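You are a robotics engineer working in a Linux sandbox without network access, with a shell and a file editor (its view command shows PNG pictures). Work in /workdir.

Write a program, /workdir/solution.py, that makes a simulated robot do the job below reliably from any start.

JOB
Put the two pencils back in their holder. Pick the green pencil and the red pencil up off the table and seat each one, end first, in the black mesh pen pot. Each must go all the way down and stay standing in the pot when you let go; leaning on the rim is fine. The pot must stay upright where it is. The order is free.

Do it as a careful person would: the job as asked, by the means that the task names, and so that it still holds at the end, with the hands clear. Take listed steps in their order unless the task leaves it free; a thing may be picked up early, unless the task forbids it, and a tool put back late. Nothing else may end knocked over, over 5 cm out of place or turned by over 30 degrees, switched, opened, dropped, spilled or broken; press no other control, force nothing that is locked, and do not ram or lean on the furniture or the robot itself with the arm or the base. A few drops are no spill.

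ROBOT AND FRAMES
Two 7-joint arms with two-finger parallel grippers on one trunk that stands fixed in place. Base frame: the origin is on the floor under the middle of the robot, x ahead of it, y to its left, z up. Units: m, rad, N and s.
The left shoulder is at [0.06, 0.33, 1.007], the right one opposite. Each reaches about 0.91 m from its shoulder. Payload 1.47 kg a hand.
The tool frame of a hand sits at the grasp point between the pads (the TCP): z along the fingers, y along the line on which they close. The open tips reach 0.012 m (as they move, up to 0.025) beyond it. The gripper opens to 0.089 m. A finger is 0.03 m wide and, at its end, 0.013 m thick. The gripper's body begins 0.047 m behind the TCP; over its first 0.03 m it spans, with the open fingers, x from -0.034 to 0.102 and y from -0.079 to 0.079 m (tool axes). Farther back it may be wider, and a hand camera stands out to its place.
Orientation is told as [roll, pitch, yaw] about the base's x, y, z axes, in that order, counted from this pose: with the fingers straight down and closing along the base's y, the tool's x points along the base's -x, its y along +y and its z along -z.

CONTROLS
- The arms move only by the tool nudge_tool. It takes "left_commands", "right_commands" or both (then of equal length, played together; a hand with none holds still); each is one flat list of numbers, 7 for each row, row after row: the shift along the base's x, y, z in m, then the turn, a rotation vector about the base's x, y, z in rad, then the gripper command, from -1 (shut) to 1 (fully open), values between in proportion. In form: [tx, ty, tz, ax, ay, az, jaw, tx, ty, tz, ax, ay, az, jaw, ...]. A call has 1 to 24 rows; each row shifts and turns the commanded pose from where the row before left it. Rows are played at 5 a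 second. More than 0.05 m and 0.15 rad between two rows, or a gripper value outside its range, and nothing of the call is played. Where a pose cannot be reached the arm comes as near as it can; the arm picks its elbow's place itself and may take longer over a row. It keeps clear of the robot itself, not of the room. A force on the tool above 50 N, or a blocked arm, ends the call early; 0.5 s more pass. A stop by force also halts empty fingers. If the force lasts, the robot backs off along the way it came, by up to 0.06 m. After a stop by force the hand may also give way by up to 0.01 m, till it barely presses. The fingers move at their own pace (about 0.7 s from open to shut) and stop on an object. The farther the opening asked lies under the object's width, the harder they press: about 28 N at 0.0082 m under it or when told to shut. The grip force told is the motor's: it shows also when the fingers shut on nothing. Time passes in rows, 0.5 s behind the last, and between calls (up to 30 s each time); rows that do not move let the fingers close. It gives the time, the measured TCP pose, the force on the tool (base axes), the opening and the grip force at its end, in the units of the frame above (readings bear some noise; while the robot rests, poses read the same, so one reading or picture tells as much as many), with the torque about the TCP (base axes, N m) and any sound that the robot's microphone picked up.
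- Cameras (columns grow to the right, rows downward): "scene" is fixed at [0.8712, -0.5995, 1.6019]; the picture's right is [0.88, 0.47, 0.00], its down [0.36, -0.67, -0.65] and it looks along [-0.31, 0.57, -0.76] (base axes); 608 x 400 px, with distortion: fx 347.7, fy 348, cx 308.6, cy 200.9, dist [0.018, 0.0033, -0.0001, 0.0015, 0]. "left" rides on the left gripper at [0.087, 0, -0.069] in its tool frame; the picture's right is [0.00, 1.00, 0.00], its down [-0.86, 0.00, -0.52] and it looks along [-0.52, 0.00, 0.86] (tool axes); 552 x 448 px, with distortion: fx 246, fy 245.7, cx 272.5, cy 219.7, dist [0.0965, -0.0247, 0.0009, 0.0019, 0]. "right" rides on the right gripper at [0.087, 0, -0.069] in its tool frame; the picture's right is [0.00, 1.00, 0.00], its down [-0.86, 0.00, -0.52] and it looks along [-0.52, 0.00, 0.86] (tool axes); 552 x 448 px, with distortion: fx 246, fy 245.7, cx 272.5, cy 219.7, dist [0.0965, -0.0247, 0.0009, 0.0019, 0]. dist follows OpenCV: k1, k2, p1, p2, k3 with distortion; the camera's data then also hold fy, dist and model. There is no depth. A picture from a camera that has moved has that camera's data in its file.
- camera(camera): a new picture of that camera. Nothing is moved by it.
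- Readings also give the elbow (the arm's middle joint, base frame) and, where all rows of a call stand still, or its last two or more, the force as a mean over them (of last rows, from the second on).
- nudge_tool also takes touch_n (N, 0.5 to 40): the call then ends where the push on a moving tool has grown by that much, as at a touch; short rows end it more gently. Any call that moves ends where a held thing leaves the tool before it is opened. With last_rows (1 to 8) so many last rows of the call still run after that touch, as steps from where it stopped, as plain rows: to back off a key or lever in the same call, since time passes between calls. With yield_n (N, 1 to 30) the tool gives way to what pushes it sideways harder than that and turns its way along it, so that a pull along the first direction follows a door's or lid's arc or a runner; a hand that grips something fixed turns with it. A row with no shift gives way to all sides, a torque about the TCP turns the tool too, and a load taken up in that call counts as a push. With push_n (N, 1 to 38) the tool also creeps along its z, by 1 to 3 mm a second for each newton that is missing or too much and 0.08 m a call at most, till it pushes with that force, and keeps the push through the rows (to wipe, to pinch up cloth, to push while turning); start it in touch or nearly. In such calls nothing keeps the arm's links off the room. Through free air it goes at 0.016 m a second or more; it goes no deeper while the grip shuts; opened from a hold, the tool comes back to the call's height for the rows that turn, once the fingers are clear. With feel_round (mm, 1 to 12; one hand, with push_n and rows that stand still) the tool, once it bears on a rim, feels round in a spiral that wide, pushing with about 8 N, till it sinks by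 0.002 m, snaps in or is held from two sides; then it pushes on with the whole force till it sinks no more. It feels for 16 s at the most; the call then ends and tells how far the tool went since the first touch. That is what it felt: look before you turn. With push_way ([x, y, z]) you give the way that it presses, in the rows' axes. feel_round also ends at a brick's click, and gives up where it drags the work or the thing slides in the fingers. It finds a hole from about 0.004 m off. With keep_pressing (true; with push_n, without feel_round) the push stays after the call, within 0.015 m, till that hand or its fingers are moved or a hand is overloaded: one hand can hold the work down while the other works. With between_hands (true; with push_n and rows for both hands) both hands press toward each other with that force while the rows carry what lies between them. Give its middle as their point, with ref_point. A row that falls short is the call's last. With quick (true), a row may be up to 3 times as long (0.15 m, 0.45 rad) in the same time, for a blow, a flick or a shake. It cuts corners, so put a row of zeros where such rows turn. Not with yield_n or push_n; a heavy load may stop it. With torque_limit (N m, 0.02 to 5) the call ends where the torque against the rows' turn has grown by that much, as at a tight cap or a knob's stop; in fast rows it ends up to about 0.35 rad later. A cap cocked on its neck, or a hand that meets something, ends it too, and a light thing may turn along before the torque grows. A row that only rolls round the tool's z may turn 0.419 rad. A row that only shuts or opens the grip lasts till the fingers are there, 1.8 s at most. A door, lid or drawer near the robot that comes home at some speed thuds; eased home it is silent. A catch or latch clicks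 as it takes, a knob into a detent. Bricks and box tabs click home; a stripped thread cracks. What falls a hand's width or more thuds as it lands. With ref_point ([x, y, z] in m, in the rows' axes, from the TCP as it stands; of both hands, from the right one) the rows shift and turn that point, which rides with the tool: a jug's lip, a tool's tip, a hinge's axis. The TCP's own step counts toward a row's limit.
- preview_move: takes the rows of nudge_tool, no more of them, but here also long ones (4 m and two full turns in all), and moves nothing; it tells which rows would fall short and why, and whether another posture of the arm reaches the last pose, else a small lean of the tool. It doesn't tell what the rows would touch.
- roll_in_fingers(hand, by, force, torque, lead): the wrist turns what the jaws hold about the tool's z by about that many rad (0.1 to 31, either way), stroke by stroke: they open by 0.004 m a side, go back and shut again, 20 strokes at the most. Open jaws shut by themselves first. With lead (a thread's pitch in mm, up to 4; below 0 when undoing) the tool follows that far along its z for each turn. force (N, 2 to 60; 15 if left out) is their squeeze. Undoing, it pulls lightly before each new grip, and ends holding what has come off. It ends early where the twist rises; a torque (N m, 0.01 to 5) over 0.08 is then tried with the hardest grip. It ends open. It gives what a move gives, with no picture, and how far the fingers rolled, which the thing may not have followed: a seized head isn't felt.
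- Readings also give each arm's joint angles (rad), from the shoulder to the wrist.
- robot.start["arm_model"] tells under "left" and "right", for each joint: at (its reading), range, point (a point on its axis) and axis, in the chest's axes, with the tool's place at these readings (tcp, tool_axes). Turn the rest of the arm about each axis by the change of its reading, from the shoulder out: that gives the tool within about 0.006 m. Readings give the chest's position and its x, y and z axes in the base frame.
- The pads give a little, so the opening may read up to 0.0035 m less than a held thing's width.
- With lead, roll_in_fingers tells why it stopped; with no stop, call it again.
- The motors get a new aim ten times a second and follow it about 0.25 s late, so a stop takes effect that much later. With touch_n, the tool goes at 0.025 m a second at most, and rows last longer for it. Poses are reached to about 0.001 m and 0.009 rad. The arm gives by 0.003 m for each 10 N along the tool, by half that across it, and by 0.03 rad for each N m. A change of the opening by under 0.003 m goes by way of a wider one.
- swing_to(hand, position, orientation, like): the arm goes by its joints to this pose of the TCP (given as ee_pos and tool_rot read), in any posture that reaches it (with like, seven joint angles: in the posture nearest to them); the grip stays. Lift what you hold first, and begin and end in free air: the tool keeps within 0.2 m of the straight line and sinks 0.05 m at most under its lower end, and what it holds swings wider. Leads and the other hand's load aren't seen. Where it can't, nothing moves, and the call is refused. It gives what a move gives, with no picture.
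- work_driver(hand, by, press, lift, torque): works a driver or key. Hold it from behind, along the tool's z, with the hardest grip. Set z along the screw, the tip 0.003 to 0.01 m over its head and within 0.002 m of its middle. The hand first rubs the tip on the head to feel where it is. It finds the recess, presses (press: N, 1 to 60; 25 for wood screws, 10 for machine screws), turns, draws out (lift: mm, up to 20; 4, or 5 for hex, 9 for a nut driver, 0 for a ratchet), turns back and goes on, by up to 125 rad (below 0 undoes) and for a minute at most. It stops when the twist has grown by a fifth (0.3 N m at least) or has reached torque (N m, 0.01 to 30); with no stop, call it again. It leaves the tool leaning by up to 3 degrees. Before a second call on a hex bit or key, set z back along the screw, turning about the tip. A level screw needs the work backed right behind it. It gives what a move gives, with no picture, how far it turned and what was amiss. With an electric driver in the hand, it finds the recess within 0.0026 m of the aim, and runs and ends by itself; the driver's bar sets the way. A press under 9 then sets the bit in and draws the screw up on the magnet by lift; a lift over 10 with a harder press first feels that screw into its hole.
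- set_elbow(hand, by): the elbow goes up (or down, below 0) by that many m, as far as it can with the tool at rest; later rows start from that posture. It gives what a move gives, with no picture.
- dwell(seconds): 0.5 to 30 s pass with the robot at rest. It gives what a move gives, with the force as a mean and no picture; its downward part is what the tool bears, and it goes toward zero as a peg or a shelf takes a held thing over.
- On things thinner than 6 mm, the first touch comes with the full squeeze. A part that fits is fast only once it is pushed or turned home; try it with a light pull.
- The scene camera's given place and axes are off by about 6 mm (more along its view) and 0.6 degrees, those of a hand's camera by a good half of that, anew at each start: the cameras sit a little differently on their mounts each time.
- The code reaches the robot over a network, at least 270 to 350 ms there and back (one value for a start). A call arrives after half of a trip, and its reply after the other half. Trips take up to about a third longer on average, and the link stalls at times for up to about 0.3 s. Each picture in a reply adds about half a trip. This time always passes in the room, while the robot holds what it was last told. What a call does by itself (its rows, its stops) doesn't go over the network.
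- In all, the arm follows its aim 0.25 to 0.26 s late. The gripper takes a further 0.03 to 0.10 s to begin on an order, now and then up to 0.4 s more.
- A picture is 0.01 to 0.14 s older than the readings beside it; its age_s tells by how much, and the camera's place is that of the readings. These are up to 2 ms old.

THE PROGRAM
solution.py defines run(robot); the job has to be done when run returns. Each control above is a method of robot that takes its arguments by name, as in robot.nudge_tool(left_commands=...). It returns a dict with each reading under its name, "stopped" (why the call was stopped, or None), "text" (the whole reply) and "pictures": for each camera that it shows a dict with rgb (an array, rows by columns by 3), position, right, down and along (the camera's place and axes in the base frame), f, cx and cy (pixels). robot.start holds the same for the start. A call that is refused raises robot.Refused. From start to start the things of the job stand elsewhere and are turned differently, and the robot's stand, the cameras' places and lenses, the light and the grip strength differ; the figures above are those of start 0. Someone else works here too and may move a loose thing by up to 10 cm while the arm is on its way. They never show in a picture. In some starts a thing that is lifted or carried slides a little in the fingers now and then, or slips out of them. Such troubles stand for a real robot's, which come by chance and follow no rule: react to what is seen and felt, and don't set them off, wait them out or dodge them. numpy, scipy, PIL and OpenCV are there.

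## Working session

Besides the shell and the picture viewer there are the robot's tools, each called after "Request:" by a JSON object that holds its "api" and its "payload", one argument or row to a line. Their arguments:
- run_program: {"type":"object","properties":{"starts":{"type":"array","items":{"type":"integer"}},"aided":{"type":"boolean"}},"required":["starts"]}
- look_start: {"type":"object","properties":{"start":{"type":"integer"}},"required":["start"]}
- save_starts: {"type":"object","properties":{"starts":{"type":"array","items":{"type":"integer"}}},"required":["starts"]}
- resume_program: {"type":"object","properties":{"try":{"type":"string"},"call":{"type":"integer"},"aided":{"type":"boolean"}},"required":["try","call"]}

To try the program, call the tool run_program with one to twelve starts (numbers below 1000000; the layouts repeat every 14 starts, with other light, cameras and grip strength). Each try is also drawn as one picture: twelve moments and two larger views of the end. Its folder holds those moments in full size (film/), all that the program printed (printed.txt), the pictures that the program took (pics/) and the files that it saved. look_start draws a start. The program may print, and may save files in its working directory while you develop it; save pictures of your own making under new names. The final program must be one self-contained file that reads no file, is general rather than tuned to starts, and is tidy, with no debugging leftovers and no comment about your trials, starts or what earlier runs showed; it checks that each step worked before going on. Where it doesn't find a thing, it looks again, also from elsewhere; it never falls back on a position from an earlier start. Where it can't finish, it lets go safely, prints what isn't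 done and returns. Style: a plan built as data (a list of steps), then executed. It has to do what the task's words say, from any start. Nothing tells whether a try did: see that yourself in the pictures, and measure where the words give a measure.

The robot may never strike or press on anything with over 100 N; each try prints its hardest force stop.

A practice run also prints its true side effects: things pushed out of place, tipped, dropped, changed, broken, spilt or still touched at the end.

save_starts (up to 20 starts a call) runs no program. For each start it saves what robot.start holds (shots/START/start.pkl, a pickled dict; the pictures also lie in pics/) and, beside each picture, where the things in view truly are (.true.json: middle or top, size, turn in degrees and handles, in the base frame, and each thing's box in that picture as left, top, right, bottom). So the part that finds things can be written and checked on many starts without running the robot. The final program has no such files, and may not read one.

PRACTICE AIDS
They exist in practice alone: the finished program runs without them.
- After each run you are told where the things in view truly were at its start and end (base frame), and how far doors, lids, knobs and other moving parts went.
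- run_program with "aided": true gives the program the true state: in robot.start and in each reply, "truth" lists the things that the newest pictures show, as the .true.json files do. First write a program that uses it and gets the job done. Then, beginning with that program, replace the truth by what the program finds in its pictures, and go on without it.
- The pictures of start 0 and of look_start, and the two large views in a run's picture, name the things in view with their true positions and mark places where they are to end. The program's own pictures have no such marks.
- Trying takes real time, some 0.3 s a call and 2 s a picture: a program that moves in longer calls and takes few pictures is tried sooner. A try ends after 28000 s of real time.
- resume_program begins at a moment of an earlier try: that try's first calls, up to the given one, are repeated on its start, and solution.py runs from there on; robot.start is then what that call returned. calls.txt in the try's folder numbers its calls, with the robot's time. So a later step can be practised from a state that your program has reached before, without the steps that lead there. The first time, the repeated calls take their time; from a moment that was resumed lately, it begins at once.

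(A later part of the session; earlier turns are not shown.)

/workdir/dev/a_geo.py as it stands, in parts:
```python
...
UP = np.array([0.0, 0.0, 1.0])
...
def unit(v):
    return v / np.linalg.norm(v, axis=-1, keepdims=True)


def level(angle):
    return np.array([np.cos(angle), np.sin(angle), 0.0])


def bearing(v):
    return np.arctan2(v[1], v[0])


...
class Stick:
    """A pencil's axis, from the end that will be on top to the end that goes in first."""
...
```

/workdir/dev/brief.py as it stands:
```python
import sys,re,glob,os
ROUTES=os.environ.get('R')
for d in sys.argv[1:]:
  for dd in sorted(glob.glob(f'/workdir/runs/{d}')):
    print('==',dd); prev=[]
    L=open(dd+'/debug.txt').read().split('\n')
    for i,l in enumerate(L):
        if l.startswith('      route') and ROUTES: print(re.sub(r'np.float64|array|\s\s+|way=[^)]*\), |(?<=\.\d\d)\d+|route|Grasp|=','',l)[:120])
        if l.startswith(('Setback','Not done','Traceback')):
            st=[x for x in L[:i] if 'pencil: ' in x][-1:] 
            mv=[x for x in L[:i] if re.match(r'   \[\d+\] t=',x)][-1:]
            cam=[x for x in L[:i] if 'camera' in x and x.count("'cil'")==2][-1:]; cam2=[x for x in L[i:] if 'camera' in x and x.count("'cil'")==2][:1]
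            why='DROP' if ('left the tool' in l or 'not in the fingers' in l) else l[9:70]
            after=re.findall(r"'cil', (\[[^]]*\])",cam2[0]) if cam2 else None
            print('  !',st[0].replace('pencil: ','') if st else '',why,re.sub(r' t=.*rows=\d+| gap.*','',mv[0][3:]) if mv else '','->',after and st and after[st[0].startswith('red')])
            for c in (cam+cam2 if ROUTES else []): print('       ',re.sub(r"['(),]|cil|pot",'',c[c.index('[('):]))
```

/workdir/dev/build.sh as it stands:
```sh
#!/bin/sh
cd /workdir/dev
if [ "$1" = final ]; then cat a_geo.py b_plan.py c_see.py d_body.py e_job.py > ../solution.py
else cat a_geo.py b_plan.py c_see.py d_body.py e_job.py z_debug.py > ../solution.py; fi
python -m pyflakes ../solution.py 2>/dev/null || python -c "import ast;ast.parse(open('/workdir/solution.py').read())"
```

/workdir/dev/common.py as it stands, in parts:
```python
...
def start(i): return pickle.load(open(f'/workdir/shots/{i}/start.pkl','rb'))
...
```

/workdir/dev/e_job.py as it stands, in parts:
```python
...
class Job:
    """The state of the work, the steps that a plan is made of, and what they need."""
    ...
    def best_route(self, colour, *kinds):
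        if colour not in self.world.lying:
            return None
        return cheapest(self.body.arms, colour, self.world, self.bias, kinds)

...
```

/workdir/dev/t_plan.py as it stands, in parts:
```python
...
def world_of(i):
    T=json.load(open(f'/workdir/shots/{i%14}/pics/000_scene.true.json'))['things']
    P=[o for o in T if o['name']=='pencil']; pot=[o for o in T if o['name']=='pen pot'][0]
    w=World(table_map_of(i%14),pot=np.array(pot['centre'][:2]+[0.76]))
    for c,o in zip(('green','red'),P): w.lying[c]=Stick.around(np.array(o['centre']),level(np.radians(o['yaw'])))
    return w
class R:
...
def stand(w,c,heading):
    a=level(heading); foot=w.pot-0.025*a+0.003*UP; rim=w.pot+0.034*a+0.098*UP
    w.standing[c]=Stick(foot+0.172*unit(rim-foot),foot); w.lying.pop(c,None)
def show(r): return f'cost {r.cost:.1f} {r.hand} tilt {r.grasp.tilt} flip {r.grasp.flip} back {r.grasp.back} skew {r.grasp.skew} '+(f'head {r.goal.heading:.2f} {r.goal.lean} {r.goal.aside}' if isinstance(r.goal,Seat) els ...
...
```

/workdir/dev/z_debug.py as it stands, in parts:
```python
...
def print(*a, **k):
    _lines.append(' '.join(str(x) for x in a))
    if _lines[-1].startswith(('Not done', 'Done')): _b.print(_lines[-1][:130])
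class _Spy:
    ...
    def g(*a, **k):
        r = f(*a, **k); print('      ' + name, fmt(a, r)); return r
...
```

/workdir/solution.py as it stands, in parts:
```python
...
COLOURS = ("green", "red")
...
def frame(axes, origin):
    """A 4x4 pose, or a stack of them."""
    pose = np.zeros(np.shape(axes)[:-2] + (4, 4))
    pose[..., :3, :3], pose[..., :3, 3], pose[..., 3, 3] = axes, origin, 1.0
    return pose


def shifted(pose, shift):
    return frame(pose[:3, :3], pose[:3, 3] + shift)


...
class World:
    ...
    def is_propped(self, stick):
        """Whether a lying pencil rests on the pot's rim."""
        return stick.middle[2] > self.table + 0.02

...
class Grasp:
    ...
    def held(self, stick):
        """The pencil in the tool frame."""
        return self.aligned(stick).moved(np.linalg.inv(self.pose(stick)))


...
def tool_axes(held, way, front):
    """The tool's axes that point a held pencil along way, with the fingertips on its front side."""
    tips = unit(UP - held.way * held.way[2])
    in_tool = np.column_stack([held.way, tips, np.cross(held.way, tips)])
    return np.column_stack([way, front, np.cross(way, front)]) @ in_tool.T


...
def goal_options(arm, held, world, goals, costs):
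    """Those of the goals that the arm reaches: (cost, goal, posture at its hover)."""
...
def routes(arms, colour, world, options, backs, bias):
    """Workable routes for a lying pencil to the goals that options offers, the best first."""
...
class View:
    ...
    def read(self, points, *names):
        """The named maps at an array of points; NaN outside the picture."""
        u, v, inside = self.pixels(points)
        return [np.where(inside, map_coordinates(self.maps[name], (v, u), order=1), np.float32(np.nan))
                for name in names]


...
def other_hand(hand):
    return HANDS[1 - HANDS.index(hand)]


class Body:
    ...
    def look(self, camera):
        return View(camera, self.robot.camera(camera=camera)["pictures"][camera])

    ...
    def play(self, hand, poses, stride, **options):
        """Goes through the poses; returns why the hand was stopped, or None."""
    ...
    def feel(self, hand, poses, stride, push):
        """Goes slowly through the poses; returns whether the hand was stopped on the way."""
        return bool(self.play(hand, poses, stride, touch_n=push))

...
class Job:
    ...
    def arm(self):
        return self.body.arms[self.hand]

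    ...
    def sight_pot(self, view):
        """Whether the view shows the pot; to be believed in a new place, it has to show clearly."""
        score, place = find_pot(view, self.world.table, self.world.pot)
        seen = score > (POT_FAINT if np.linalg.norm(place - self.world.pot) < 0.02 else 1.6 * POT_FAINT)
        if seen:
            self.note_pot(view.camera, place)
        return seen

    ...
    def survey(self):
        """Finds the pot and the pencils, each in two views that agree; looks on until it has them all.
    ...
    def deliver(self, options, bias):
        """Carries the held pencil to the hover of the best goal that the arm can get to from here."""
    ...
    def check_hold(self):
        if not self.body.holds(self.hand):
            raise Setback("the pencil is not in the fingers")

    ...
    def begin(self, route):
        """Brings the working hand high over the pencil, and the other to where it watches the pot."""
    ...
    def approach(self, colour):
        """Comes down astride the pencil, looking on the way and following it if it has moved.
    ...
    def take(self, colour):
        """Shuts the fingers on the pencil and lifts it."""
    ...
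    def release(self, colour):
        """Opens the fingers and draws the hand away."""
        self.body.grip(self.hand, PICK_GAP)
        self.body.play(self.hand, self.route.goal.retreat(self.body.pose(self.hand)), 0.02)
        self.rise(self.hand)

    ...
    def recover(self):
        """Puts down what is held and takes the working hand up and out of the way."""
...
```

View /workdir/m0.png

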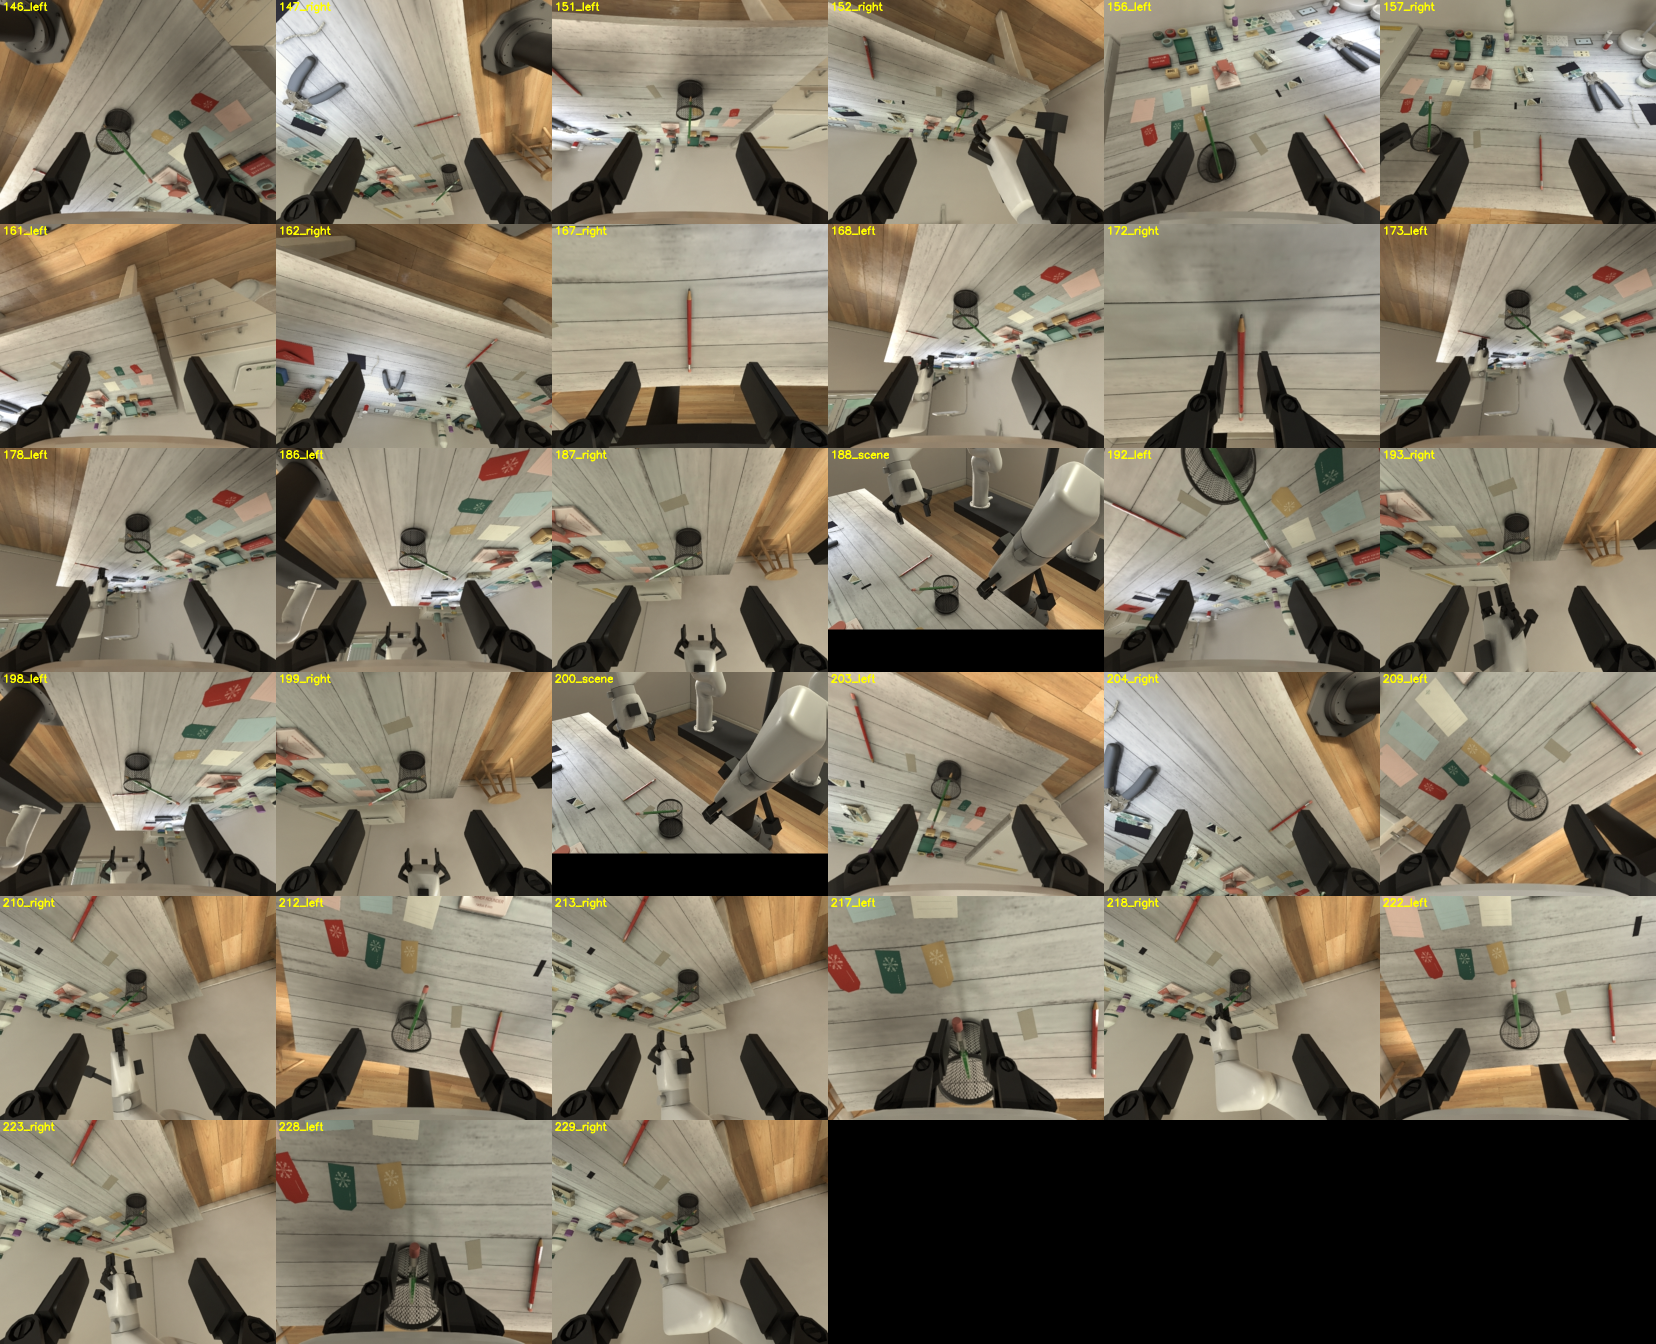

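```bash
cd /workdir/dev; export OMP_NUM_THREADS=1 OPENBLAS_NUM_THREADS=1; (timeout 570 python t_survey.py '019_*' '020_*' > s1.txt 2>&1 &) ; cat > t_hung2.py <<'E'
from t_plan import *
for i in range(14):
    job=Job(R(i))
    for turn,h,other in ((0,.055,0),(0.6,.07,1),(-0.7,.055,1)):
        w=job.world=world_of(i); side=min((a.shoulder for a in job.body.arms.values()),key=lambda p:np.linalg.norm(p-w.pot))
        hd=bearing(w.pot-side)+turn; a=level(hd); foot=w.pot-.036*a+h*UP; rim=w.pot+.04*a+.102*UP
        w.lying['green']=Stick(foot+.172*unit(rim-foot),foot)
        if other: stand(w,'red',hd-np.sign(turn)*0.6)
        t=time.time(); r=job.best_route('green',seat_routes,relay_routes,slide_routes)
        print(i,turn,h,other,show(r) if r else 'NONE','%.0fs'%(time.time()-t),flush=True)
E
timeout 560 python t_hung2.py; sleep 5; cat s1.txt
```

```text
0 0 0.055 0 cost 0.0 left tilt 0.0 flip -1 back 0.04 skew 0.0 head -0.41 0.25 0.0 1s
0 0.6 0.07 1 cost 0.7 left tilt 0.0 flip -1 back 0.027 skew 0.0 head -0.41 0.2 -0.016 1s
0 -0.7 0.055 1 cost 1.5 left tilt 0.0 flip -1 back 0.027 skew 0.0 head -0.41 0.2 0.016 1s
1 0 0.055 0 cost 0.1 left tilt 0.0 flip -1 back 0.04 skew 0.0 head -0.22 0.25 0.0 1s
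1 0.6 0.07 1 cost 0.7 left tilt 0.0 flip -1 back 0.027 skew 0.0 head -0.22 0.2 -0.016 1s
1 -0.7 0.055 1 cost 1.1 left tilt 0.2 flip -1 back 0.027 skew 0.0 head -0.22 0.1 0.016 1s
2 0 0.055 0 cost 0.0 left tilt 0.0 flip -1 back 0.04 skew 0.0 head -0.47 0.25 0.0 1s
2 0.6 0.07 1 cost 0.8 left tilt 0.0 flip -1 back 0.027 skew 0.0 head -0.47 0.2 -0.016 1s
2 -0.7 0.055 1 cost 1.5 left tilt 0.0 flip -1 back 0.027 skew 0.0 head -0.47 0.2 0.016 2s
3 0 0.055 0 cost 0.0 right tilt 0.0 flip -1 back 0.04 skew 0.0 head 0.11 0.25 0.0 1s
3 0.6 0.07 1 cost 3.8 right tilt 0.2 flip -1 back 0.14 skew 0.0 rest [ 0.68 -0.42] 1.6 2s
3 -0.7 0.055 1 cost 1.7 right tilt 0.0 flip -1 back 0.027 skew 0.0 head 0.11 0.2 0.016 1s
4 0 0.055 0 cost 0.0 right tilt 0.0 flip -1 back 0.04 skew 0.0 head 0.52 0.25 0.0 1s
4 0.6 0.07 1 cost 0.7 right tilt 0.0 flip -1 back 0.027 skew 0.0 head 0.52 0.2 -0.016 1s
4 -0.7 0.055 1 cost 1.1 right tilt 0.2 flip -1 back 0.027 skew 0.0 head 0.52 0.1 0.016 1s
5 0 0.055 0 cost 0.0 right tilt 0.0 flip -1 back 0.04 skew 0.0 head 0.43 0.25 0.0 1s
5 0.6 0.07 1 cost 0.7 right tilt 0.0 flip -1 back 0.027 skew 0.0 head 0.43 0.2 -0.016 1s
5 -0.7 0.055 1 cost 1.1 right tilt 0.2 flip -1 back 0.027 skew 0.0 head 0.43 0.1 0.016 1s
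6 0 0.055 0 cost 3.4 right tilt 0.2 flip 1 back 0.14 skew 0.0 rest [0.64 0.  ] 1.6 3s
6 0.6 0.07 1 cost 16.5 right tilt 0.9 flip 1 back 0.14 skew -0.66 rest [ 0.72 -0.42] 0.0 4s
6 -0.7 0.055 1 cost 6.1 right tilt 0.35 flip -1 back 0.14 skew 0.0 rest [ 0.68 -0.07] -1.6 2s
7 0 0.055 0 cost 0.0 right tilt 0.0 flip -1 back 0.04 skew 0.0 head 0.39 0.25 0.0 1s
7 0.6 0.07 1 cost 0.7 right tilt 0.0 flip -1 back 0.027 skew 0.0 head 0.39 0.2 -0.016 1s
7 -0.7 0.055 1 cost 1.1 right tilt 0.2 flip -1 back 0.027 skew 0.0 head 0.39 0.1 0.016 1s
8 0 0.055 0 cost 0.1 left tilt 0.0 flip -1 back 0.04 skew 0.0 head -0.27 0.25 0.0 1s
8 0.6 0.07 1 cost 5.0 left tilt 0.35 flip -1 back 0.14 skew 0.0 rest [0.75 0.35] 0.8 3s
8 -0.7 0.055 1 cost 5.7 left tilt 0.2 flip -1 back 0.14 skew 0.0 rest [0.71 0.35] -0.8 6s
9 0 0.055 0 cost 0.0 right tilt 0.0 flip -1 back 0.04 skew 0.0 head 0.47 0.25 0.0 1s
9 0.6 0.07 1 cost 0.9 right tilt 0.0 flip -1 back 0.04 skew 0.0 head 0.47 0.1 -0.016 1s
9 -0.7 0.055 1 cost 1.5 right tilt 0.0 flip -1 back 0.027 skew 0.0 head 0.47 0.2 0.016 1s
10 0 0.055 0 cost 6.5 right tilt 0.5 flip 1 back 0.14 skew 0.0 rest [ 0.69 -0.07] 1.6 4s
10 0.6 0.07 1 cost 9.0 right tilt 0.9 flip 1 back 0.14 skew -0.66 rest [ 0.73 -0.42] -1.6 4s
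10 -0.7 0.055 1 cost 15.0 right tilt 0.5 flip 1 back 0.14 skew 0.33 rest [ 0.73 -0.42] -1.6 4s
11 0 0.055 0 cost 0.1 right tilt 0.0 flip -1 back 0.04 skew 0.0 head 0.28 0.25 0.0 1s
11 0.6 0.07 1 cost 0.7 right tilt 0.0 flip -1 back 0.027 skew 0.0 head 0.28 0.2 -0.016 1s
11 -0.7 0.055 1 cost 1.1 right tilt 0.2 flip -1 back 0.027 skew 0.0 head 0.28 0.1 0.016 1s
12 0 0.055 0 cost 3.4 left tilt 0.2 flip 1 back 0.14 skew 0.0 rest [0.73 0.28] -0.8 3s
12 0.6 0.07 1 cost 7.2 left tilt 0.35 flip -1 back 0.14 skew 0.0 rest [0.69 0.21] 1.6 5s
12 -0.7 0.055 1 cost 6.1 left tilt 0.35 flip -1 back 0.14 skew 0.0 rest [0.69 0.21] -1.6 4s
13 0 0.055 0 cost 0.0 right tilt 0.0 flip -1 back 0.04 skew 0.0 head 0.16 0.25 0.0 1s
13 0.6 0.07 1 cost 0.9 right tilt 0.0 flip -1 back 0.04 skew 0.0 head 0.16 0.1 -0.016 1s
13 -0.7 0.055 1 cost 1.5 right tilt 0.0 flip -1 back 0.027 skew 0.0 head 0.16 0.2 0.016 2s
019_start77 71 green standing {'lying': 0.0, 'standing': 0.0, 'propped': 0.0}
019_start78 45 red lying {'lying': 0.0, 'standing': 0.0, 'propped': 0.0}
019_start81 67 green standing {'lying': 0.0, 'standing': 0.0, 'propped': 0.0}
```

```bash
cd /workdir/dev; while pgrep -f t_survey.py >/dev/null; do sleep 5; done; cat s1.txt; ./build.sh; cat >> ../solution.py <<'E'

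_run2 = run
def run(robot):
    _b.print(sorted(robot.start.keys()), list(robot.start.get('pictures', {})))
    _run2(robot)
E
```

```text
019_start77 71 green standing {'lying': 0.0, 'standing': 0.0, 'propped': 0.0}
019_start78 45 red lying {'lying': 0.0, 'standing': 0.0, 'propped': 0.0}
019_start81 67 green standing {'lying': 0.0, 'standing': 0.0, 'propped': 0.0}
019_start84 5 red lying {'lying': 0.0, 'standing': 0.0, 'propped': 0.0}
019_start84 42 red lying {'lying': 0.0, 'standing': 0.0, 'propped': 0.0}
019_start84 79 red lying {'lying': 0.0, 'standing': 0.0, 'propped': 0.0}
019_start84 117 green standing {'lying': 0.0, 'standing': 0.0, 'propped': 0.0}
019_start85 141 red standing {'lying': 0.0, 'standing': 1.19, 'propped': 1.06}
020_start91 5 green lying {'lying': 0.0, 'standing': 0.0, 'propped': 0.0}
020_start91 38 green lying {'lying': 0.7, 'standing': 0.0, 'propped': 0.0}
Counter({('lying', 'lying'): 60, ('standing', 'standing'): 56, ('lying', 'undecided'): 6, ('standing', 'undecided'): 4})
```

Request:
{"api": "resume_program", "payload": {
  "try": "022_start113",
  "call": 94,
  "aided": true
}}

```text
start 113: the program ran to its end; ended at 566 s after 144 calls; force stops 0; side effects: none; picture: runs/023_start113/film.png
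truly, at the start (base frame, m): pencil middle [0.551, 0.291, 0.764], turned -99.0 degrees; pen pot middle [0.699, 0.185, 0.809], turned -32.0 degrees; pencil middle [0.659, -0.175, 0.764], turned -2.0 degrees
truly, at the end (base frame, m): pencil middle [0.712, 0.193, 0.834], turned -151.0 degrees; pen pot middle [0.699, 0.185, 0.809], turned -32.0 degrees; pencil middle [0.715, 0.186, 0.836], turned -152.0 degrees
truly, parts that move: corner rounder lever turns from 0 (shut) to 16 (open) degrees: -0 at the start, -0 to -0 on the way, -0 at the end; punch pliers handle turns from 0 (shut) to 19 (open) degrees: -0 at the start, -0 to -0 on the way, -0 at the end; finished flipbook cover turns from 0 (shut) to 160 (open) degrees: -0 at the start, -0 to -0 on the way, -0 at the end; corner rounder punch slides from 0 (shut) to 7 (open) mm: -0 at the start, -0 to -0 on the way, -0 at the end; finished flipbook flap turns from -8 (shut) to 150 (open) degrees: -0 at the start, -0 to -0 on the way, -0 at the end; closure flap turns from 0 (shut) to 178 (open) degrees: 163 at the start, 163 to 163 on the way, 163 at the end
['arm_model', 'chest axes', 'chest position', "left joints allow a turn about the tool's z of", 'left_ee_pos', 'left_elbow', 'left_finger_force', 'left_finger_gap', 'left_force', 'left_joint angles', 'left_mean force', 'left_tool_rot', 'left_wrist_torque', 'pictures', 'right_ee_pos', 'right_elbow', 'right_finger_force', 'right_finger_gap', 'right_force', 'right_joint angles', 'right_mean force', 'right_tool_rot', 'right_wrist_torque', 'stopped', 'text', 'time', 'truth'] []
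Done: both pencils stand in the pot.
```

```bash
cd /workdir/dev; R=1 python brief.py '023_*' | cut -c1-200; grep -n "pencil: \|find_at_pot green\|Setback" ../runs/023_start113/debug.txt | cut -c1-170 | head -40
```

```text
== /workdir/runs/023_start113
 left (tilt0.2, flip-1, back0.04, skew0.0, depth0.0) Seat(heading(-0.21), lean0.25, aside0.0)
 right (tilt0.0, flip-1, back0.04, skew0.0, depth0.0) Seat(heading(0.68), lean0.1, aside-0.01)
  ! red carry DROP [62] [0.7036, 0.0175, 0.9645] -> [0.687, -0.046, 0.764]
        [ [0.712 0.193 0.834] -151.0 56  [0.699 0.185 0.809] -32.0 0  [0.656 -0.177 0.81] -2.0 2]
        [ [0.712 0.193 0.834] -151.0 56  [0.699 0.185 0.809] -32.0 0  [0.687 -0.046 0.764] 14.0 0]
 right (tilt0.0, flip1, back0.04, skew0.0, depth0.0) Seat(heading(0.46), lean0.1, aside-0.01)
  ! red carry DROP [90] [0.6447, -0.0578, 0.8295] -> [0.685, -0.051, 0.764]
        [ [0.712 0.193 0.834] -151.0 56  [0.699 0.185 0.809] -32.0 0  [0.685 -0.051 0.764] 12.0 36]
        [ [0.712 0.193 0.834] -151.0 56  [0.699 0.185 0.809] -32.0 0  [0.685 -0.051 0.764] 12.0 36]
 left (tilt0.2, flip-1, back0.04, skew0.0, depth0.0) Seat(heading(0.00), lean0.1, aside-0.01)
16:      find_at_pot green | standing []  | propped [0.73] [0.6938 0.295  0.8136]
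24:green pencil: choose_seat
28:green pencil: approach
41:green pencil: take
45:green pencil: carry
50:green pencil: aim
62:green pencil: lower
71:green pencil: release
75:green pencil: confirm_standing
90:      find_at_pot green | standing [0.7  0.87] [0.711  0.1969 0.8337] | propped [0.37 0.37] [0.7394 0.1893 0.862 ]
111:      find_at_pot green | standing [0.7  0.87 0.67] [0.711  0.1969 0.8337] | propped [0.66 0.27] [0.7285 0.2092 0.862 ]
120:red pencil: choose_seat
124:red pencil: approach
137:red pencil: take
141:red pencil: carry
146:Setback: stopped in row 11 (right hand): the held thing left the tool; the commanded pose is now the measured one
164:      find_at_pot green | standing [0.7  0.82] [0.711  0.1969 0.8337] | propped [0.37 0.37] [0.7394 0.1893 0.862 ]
185:      find_at_pot green | standing [0.7  0.82 0.63] [0.711  0.1969 0.8337] | propped [0.37 0.37] [0.7394 0.1893 0.862 ]
194:red pencil: choose_seat
198:red pencil: approach
211:red pencil: take
215:red pencil: carry
220:Setback: stopped in row 1 (right hand): the held thing left the tool; the commanded pose is now the measured one
238:      find_at_pot green | standing [0.73 0.81 0.29] [0.7105 0.1988 0.833 ] | propped [0.36 0.36] [0.7416 0.1897 0.862 ]
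246:red pencil: choose_seat
250:red pencil: approach
263:red pencil: take
267:red pencil: carry
273:red pencil: aim
285:red pencil: lower
295:red pencil: release
299:red pencil: confirm_standing
315:      find_at_pot green | standing [0.59 0.35] [0.71   0.1931 0.8337] | propped [0.31 0.36] [0.7305 0.1438 0.8644]
337:      find_at_pot green | standing [0.61 0.34 0.81] [0.7095 0.1918 0.833 ] | propped [0.31 0.36] [0.7985 0.208  0.8137]
```

View /workdir/runs/023_start113/film.png

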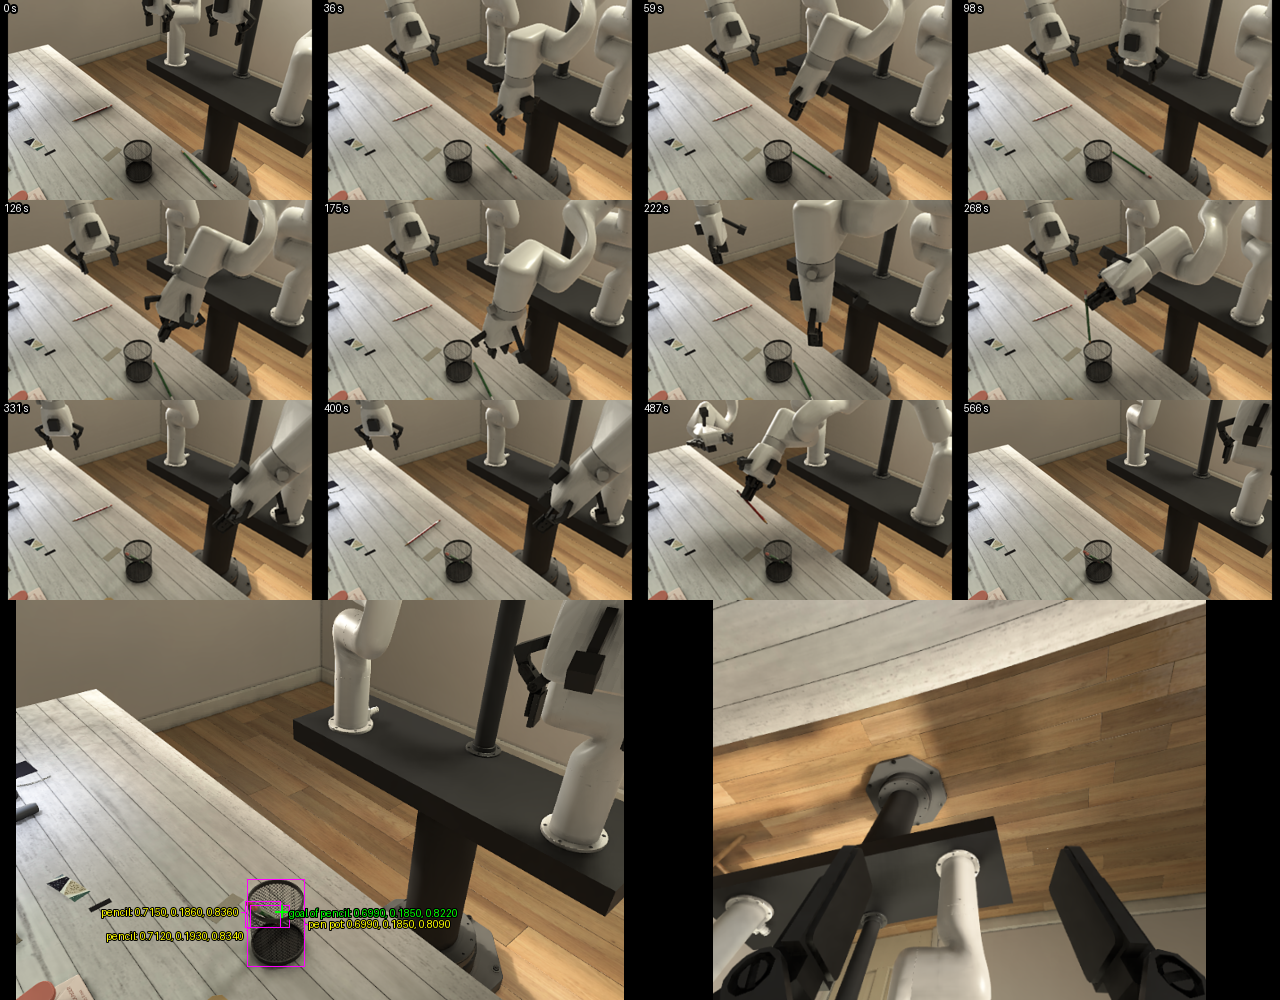

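```bash
cd /workdir/dev; cat x_prop.py; cat > x_hung.py <<'E'

# ---- experiment: leave the first pencil caught half way in, then let the program deal with it
_normal = _run
class Hang(Seat):
    def pose(self, held, world):
        ahead, left = level(self.heading), level(self.heading + np.pi / 2)
        foot = world.pot - 0.033 * ahead + self.lean * UP
        way = unit(foot - (world.pot + 0.039 * ahead + 0.105 * UP))
        axes = tool_axes(held, way, np.cross(way, left))
        return frame(axes, foot - axes @ held.foot)
    def hover(self, held, world):
        return shifted(self.pose(held, world), 0.09 * UP + 0.01 * level(self.heading))
    def retreat(self, pose):
        return [shifted(pose, 0.05 * pose[:3, 2] * -1), shifted(pose, 0.1 * UP - 0.05 * pose[:3, 2])]
def _hang_options(arm, held, world):
    facing = bearing(world.pot - arm.shoulder)
    goals = [Hang(facing + t, 0.062, 0) for t in np.arange(-6, 7) * 0.22]
    return goal_options(arm, held, world, goals, np.array([0.5 * abs(g.heading - facing) for g in goals]))
def _run(robot):
    job = Job(robot)
    for _ in range(4):
        try:
            job.recover(); job.survey()
            colour, route = next((c, r) for c in COLOURS for r in itertools.islice(routes(job.body.arms, c, job.world, _hang_options, (0.04,), job.bias), 1))
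            job.begin(route); job.approach(colour); job.take(colour)
            job.sight_pot(job.body.look(other_hand(job.hand)))
            job.deliver(_hang_options, lambda g: 0)
            pose = job.route.goal.pose(job.held, job.world)
            job.body.feel(job.hand, [shifted(pose, 0.01 * level(job.route.goal.heading) + 0.012 * UP), pose], 0.002, 1.5)
            job.check_hold(); job.release(colour)
            break
        except Setback as e: print('setup', e)
    print('SETUP DONE')
    robot.start = {**robot.start, **job.body.now, 'pictures': robot.start['pictures']}
    init = Job.__init__
    def again(self, r):
        init(self, r); self.fresh_views = None; self.world.pot = job.world.pot
    Job.__init__ = again
    _normal(robot)
E
./build.sh; cat x_hung.py >> ../solution.py
```

```text
_normal=_run
@dataclass
class Any(Rest):
    def pose(self, held, world):
        w=self.place.way; axes = tool_axes(held, w, unit(-UP+w*w[2]))
        return frame(axes, self.place.middle - axes @ held.middle)
    def hover(self, held, world):
        return shifted(self.pose(held, world), (0.05 if MODE=='rim' else 0.06) * UP)
def _run(robot):
    global Job, MODE
    job=Job(robot); body=job.body; job.survey(); w=job.world
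    MODE='lean'
    for _ in range(4):
      try:
        job.recover(); job.survey()
        colour=[c for c in w.lying if job.seat_route(c)][-1]
        for act in (Job.choose_seat,Job.approach,Job.take): act(job,colour)
        goals=[]
        for a in np.arange(16)*np.pi/8:
            d=level(a)
            if MODE=='rim': goals.append(Any(Stick.around(w.pot+(POT_HEIGHT+PENCIL_RADIUS)*UP-0.02*d+0.01*level(a+1.57),d)))
            else:
                foot=w.pot+0.085*d+0.002*UP; prop=w.pot+0.055*d+0.1*UP; goals+=[Any(Stick(foot+0.172*unit(prop-foot),foot))]*int(foot[0]>0.67)
        job.deliver(lambda arm,held,world: goal_options(arm,held,world,goals,np.zeros(len(goals))),lambda g:0)
        pose=job.route.goal.pose(job.held,w)
        body.feel(job.hand,[shifted(pose,0.012*UP)],0.004,2); body.feel(job.hand,[shifted(pose,-0.012*UP)],0.001,1)
        body.asked_gap[job.hand]=0.012; body.play(job.hand,[body.pose(job.hand)]*4,1.0); job.release(colour); job.route=None
        break
      except Setback as e: print('setup trouble',e)
    _b.print(MODE,[(o['centre'],o['yaw']) for o in robot.camera(camera='scene')['truth'] if o['name'] in('pencil','pen pot')])
    print('SETUP DONE')
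    w.lying={}; w.standing={}
    b0=job.bias; job.bias=lambda h,g: b0(h,g)-(12 if abs(g.skew)==1.0 and g.depth==0 and len(job.failed_grasps)<4 else 0)
    J=Job; Job=lambda r: job
    _normal(robot)
```

Request:
{"api": "run_program", "payload": {
  "starts": [92,95,96,99],
  "aided": true
}}

```text
start 92: the program ran to its end; ended at 0 s after 0 calls; force stops 0; side effects: none; picture: runs/024_start92/film.png
truly, at the start (base frame, m): pencil middle [0.634, 0.236, 0.764], turned -35.0 degrees; pen pot middle [0.78, 0.13, 0.809], turned 24.0 degrees; pencil middle [0.673, -0.357, 0.764], turned -143.0 degrees
truly, at the end (base frame, m): pencil middle [0.634, 0.236, 0.764], turned -35.0 degrees; pen pot middle [0.78, 0.13, 0.809], turned 24.0 degrees; pencil middle [0.673, -0.357, 0.764], turned -143.0 degrees
in run
    try: _run(spy)
         ~~~~^^^^^
  File "solution.py", line 1552, in _run
    colour, route = next((c, r) for c in COLOURS for r in itertools.islice(routes(job.body.arms, c, job.world, _hang_options, (0.04,), job.bias), 1))
                    ~~~~^^^^^^^^^^^^^^^^^^^^^^^^^^^^^^^^^^^^^^^^^^^^^^^^^^^^^^^^^^^^^^^^^^^^^^^^^^^^^^^^^^^^^^^^^^^^^^^^^^^^^^^^^^^^^^^^^^^^^^^^^^^^^
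StopIteration

start 95: the program ran to its end; ended at 278 s after 110 calls; force stops 0; side effects: none; picture: runs/024_start95/film.png
truly, at the start (base frame, m): pencil middle [0.69, 0.08, 0.764], turned 154.0 degrees; pen pot middle [0.687, -0.147, 0.809], turned -6.0 degrees; pencil middle [0.571, -0.121, 0.764], turned 62.0 degrees
truly, at the end (base frame, m): pencil middle [0.702, -0.141, 0.836], turned 20.0 degrees; pen pot middle [0.687, -0.147, 0.809], turned -5.0 degrees; pencil middle [0.698, -0.132, 0.836], turned -165.0 degrees
truly, parts that move: corner rounder lever turns from 0 (shut) to 16 (open) degrees: -0 at the start, -0 to -0 on the way, -0 at the end; corner rounder punch slides from 0 (shut) to 7 (open) mm: -0 at the start, -0 to -0 on the way, -0 at the end; punch pliers handle turns from 0 (shut) to 19 (open) degrees: -0 at the start, -0 to -0 on the way, -0 at the end; finished flipbook cover turns from 0 (shut) to 160 (open) degrees: -0 at the start, -0 to -0 on the way, -0 at the end; finished flipbook flap turns from -8 (shut) to 150 (open) degrees: -0 at the start, -0 to -0 on the way, -0 at the end
Done: both pencils stand in the pot.

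start 96: the program ran to its end; ended at 15 s after 5 calls; force stops 0; side effects: none; picture: runs/024_start96/film.png
truly, at the start (base frame, m): pencil middle [0.692, 0.172, 0.764], turned 132.0 degrees; pen pot middle [0.762, 0.01, 0.809], turned -37.0 degrees; pencil middle [0.781, -0.382, 0.764], turned -51.0 degrees
truly, at the end (base frame, m): pencil middle [0.692, 0.172, 0.764], turned 132.0 degrees; pen pot middle [0.762, 0.01, 0.809], turned -37.0 degrees; pencil middle [0.781, -0.382, 0.764], turned -51.0 degrees; gift tag middle [0.94, 0.2, 0.76], turned -5.0 degrees; gift tag middle [0.945, 0.12, 0.76], turned 8.0 degrees; gift tag middle [0.95, 0.28, 0.76], turned 12.0 degrees; black card strip middle [0.973, -0.175, 0.76]; card scrap middle [0.945, 0.026, 0.76], turned -76.0 degrees; patterned paper strip middle [0.999, -0.252, 0.761]; journal card middle [1.06, 0.205, 0.76], turned -85.0 degrees; journal card middle [1.055, 0.11, 0.76], turned -94.0 degrees; journal card middle [1.05, 0.3, 0.76], turned -97.0 degrees
in run
    try: _run(spy)
         ~~~~^^^^^
  File "solution.py", line 1552, in _run
    colour, route = next((c, r) for c in COLOURS for r in itertools.islice(routes(job.body.arms, c, job.world, _hang_options, (0.04,), job.bias), 1))
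                    ~~~~^^^^^^^^^^^^^^^^^^^^^^^^^^^^^^^^^^^^^^^^^^^^^^^^^^^^^^^^^^^^^^^^^^^^^^^^^^^^^^^^^^^^^^^^^^^^^^^^^^^^^^^^^^^^^^^^^^^^^^^^^^^^^
StopIteration

start 99: the program ran to its end; ended at 313 s after 122 calls; force stops 0; side effects: none; picture: runs/024_start99/film.png
truly, at the start (base frame, m): pencil middle [0.551, 0.291, 0.764], turned -99.0 degrees; pen pot middle [0.699, 0.185, 0.809], turned -32.0 degrees; pencil middle [0.659, -0.175, 0.764], turned -2.0 degrees
truly, at the end (base frame, m): pencil middle [0.708, 0.171, 0.835], turned -60.0 degrees; pen pot middle [0.699, 0.185, 0.809], turned -32.0 degrees; pencil middle [0.715, 0.176, 0.836], turned 120.0 degrees
truly, parts that move: corner rounder lever turns from 0 (shut) to 16 (open) degrees: -0 at the start, -0 to -0 on the way, -0 at the end; corner rounder punch slides from 0 (shut) to 7 (open) mm: -0 at the start, -0 to -0 on the way, -0 at the end; finished flipbook cover turns from 0 (shut) to 160 (open) degrees: -0 at the start, -0 to -0 on the way, -0 at the end; punch pliers handle turns from 0 (shut) to 19 (open) degrees: -0 at the start, -0 to -0 on the way, -0 at the end; finished flipbook flap turns from -8 (shut) to 150 (open) degrees: -0 at the start, -0 to -0 on the way, -0 at the end
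Done: both pencils stand in the pot.
```

```bash
cd /workdir/dev; for s in 95 99; do echo == $s; sed -n '/SETUP DONE/,$p' ../runs/024_start$s/debug.txt | grep -n "pencil: \|find_at_pot\|Setback\|route\|find_again\|camera scene" | sed 's/np.float64//g' | cut -c1-210 | head -24; done
```

```text
== 95
6:   [70] camera scene [('cil', [0.702, -0.14, 0.836], 21.0, 99), ('pot', [0.687, -0.147, 0.809], -5.0, 0), ('cil', [0.571, -0.121, 0.764], 62.0, 0)]
16:      find_at_pot green | standing [0.86 0.65] [ 0.7026 -0.1414  0.833 ] | propped [0.75] [ 0.6997 -0.1873  0.862 ]
23:      find_at_pot red | standing []  | propped [0.75] [ 0.5892 -0.1912  0.813 ]
24:red pencil: choose_seat
25:      route right Grasp(way=array([0.4745, 0.8803, 0.    ]), tilt=0.0, flip=-1, back=0.04, skew=0.0, depth=0.0) Seat(heading=(0.28673225893763743), lean=0.2, aside=0.016)
28:red pencil: approach
33:      find_again right red [ 0.5747 -0.1126  0.764 ] 62
40:      find_again right red [ 0.5757 -0.1109  0.764 ] 62
41:red pencil: take
45:red pencil: carry
50:red pencil: aim
55:red pencil: lower
65:red pencil: release
69:red pencil: confirm_standing
75:   [104] camera scene [('cil', [0.702, -0.141, 0.836], 20.0, 100), ('pot', [0.687, -0.147, 0.809], -5.0, 0), ('cil', [0.698, -0.132, 0.836], -165.0, 69)]
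85:      find_at_pot green | standing [0.77] [ 0.6978 -0.1576  0.8358] | propped [0.8] [ 0.7013 -0.187   0.862 ]
92:      find_at_pot red | standing [0.71 0.69] [ 0.6986 -0.1302  0.8367] | propped [0.82] [ 0.7055 -0.1031  0.8357]
106:      find_at_pot green | standing [0.67 0.94] [ 0.7026 -0.1414  0.833 ] | propped [0.27 0.65] [ 0.7218 -0.1359  0.8586]
114:      find_at_pot red | standing [0.73 0.65 0.31 0.88] [ 0.6983 -0.1312  0.8362] | propped [0.49 0.42] [ 0.6737 -0.0956  0.8272]
== 99
6:   [26] camera scene [('cil', [0.761, 0.125, 0.764], -156.0, 72), ('pot', [0.699, 0.185, 0.809], -32.0, 0), ('cil', [0.659, -0.175, 0.764], -2.0, 0)]
16:      find_at_pot green | standing []  | propped [0.31] [0.8061 0.1659 0.8135]
23:      find_at_pot red | standing []  | propped [0.45] [0.7363 0.1733 0.862 ]
24:green pencil: choose_seat
25:      route left Grasp(way=array([0.916 , 0.4011, 0.    ]), tilt=0.5, flip=-1, back=0.027, skew=0.0, depth=0.0) Seat(heading=(-1.1048429330397536), lean=0.25, aside=0.0)
29:green pencil: approach
34:      find_again left green [0.7615 0.1245 0.764 ] 24
41:      find_again left green [0.7551 0.1216 0.764 ] 24
42:green pencil: take
46:green pencil: carry
51:green pencil: aim
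56:green pencil: lower
65:green pencil: release
69:green pencil: confirm_standing
74:   [59] camera scene [('cil', [0.711, 0.174, 0.836], -56.0, 111), ('pot', [0.699, 0.185, 0.809], -32.0, 0), ('cil', [0.659, -0.175, 0.764], -2.0, 0)]
84:      find_at_pot green | standing [0.75 0.81 0.84] [0.7083 0.173  0.8347] | propped [0.71 0.44] [0.7221 0.1552 0.8597]
91:      find_at_pot red | standing []  | propped [0.45] [0.7363 0.1733 0.862 ]
92:red pencil: choose_seat
93:      route left Grasp(way=array([ 0.9997, -0.0248,  0.    ]), tilt=0.35, flip=-1, back=0.04, skew=0.0, depth=0.0) Seat(heading=(-1.1048429330397536), lean=0.1, aside=0.016)
97:red pencil: approach
102:      find_again left red [ 0.669  -0.1756  0.764 ] -2
109:      find_again left red [ 0.669  -0.1758  0.764 ] -2
110:red pencil: take
114:red pencil: carry
```

View /workdir/runs/024_start95/film.png

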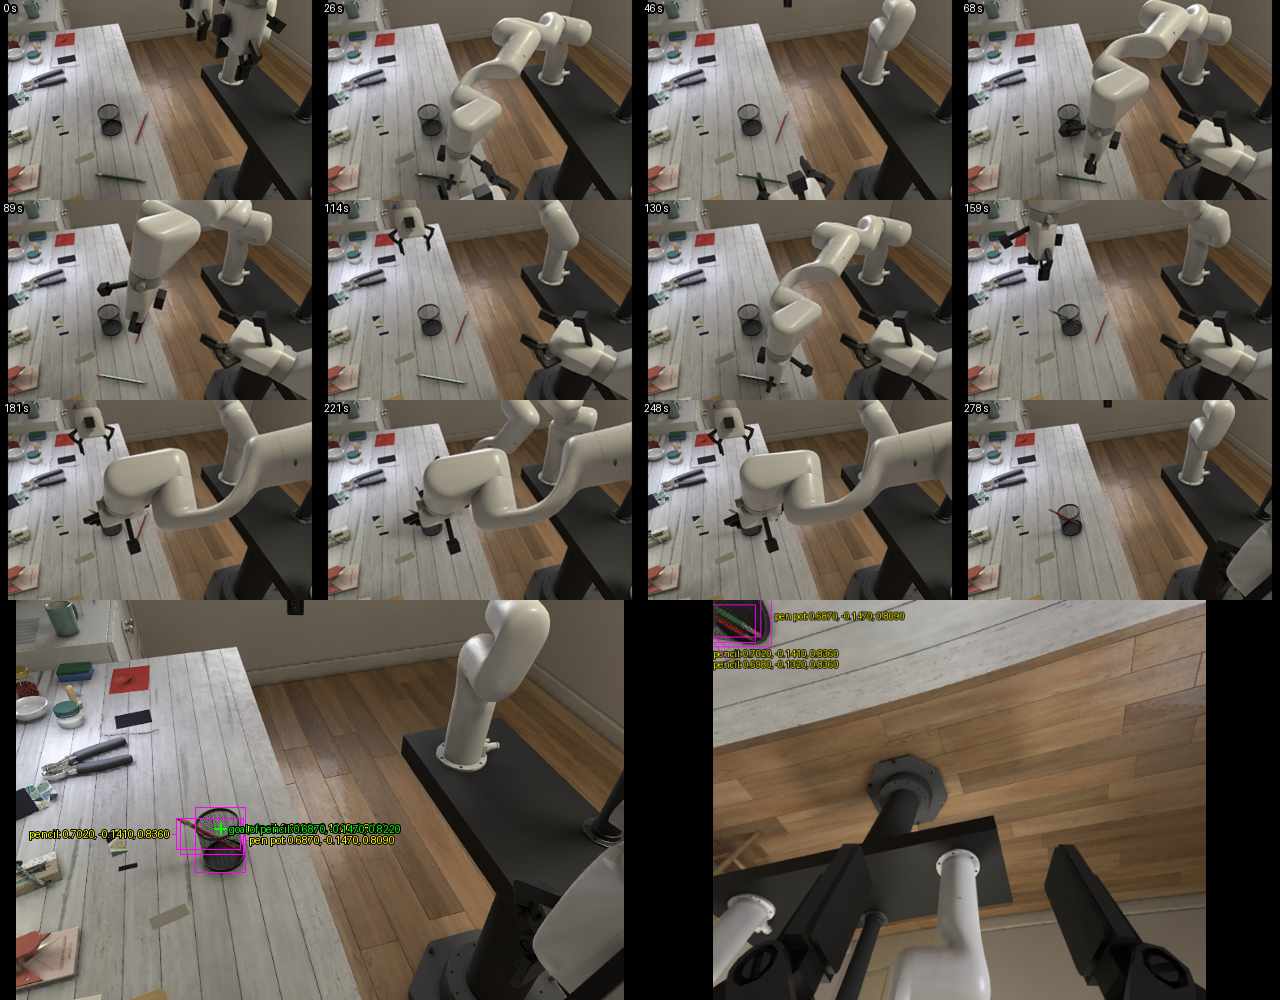

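```bash
cd /workdir/dev; python - <<'E'
s=open('x_hung.py').read()
a=s.index('def _run(robot):'); b=s.index("    print('SETUP DONE')")
s=s[:a]+'''def _run(robot):
    job = Job(robot)
    for _ in range(5):
        try:
            job.recover(); job.survey()
            if any(job.world.is_propped(s) for s in job.world.lying.values()): break
            colour, route = next(((c, r) for c in job.world.lying for r in itertools.islice(routes(job.body.arms, c, job.world, _hang_options, (0.04,), job.bias), 1)), (None, None))
            if not route: break
            job.begin(route); job.approach(colour); job.take(colour)
            job.sight_pot(job.body.look(other_hand(job.hand)))
            job.deliver(_hang_options, lambda g: 0)
            pose = job.route.goal.pose(job.held, job.world); a = level(job.route.goal.heading)
            job.body.feel(job.hand, [shifted(pose, 0.012 * a + 0.012 * UP), shifted(pose, 0.002 * UP), shifted(pose, -0.004 * a - 0.003 * UP)], 0.001, 1.5)
            job.check_hold()
            job.body.asked_gap[job.hand] = 0.011; job.body.play(job.hand, [job.body.pose(job.hand)] * 6, 1.0)
            job.release(colour); job.route = None
            _b.print('staged', [o['centre'] for o in robot.camera(camera='scene')['truth'] if o['name'] == 'pencil'])
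        except Setback as e: print('setup', e)
'''+s[b:]
s=s.replace('0.062, 0)','0.068, 0)')
open('x_hung.py','w').write(s)
E
./build.sh; cat x_hung.py >> ../solution.py
```

```text
(no output)
```

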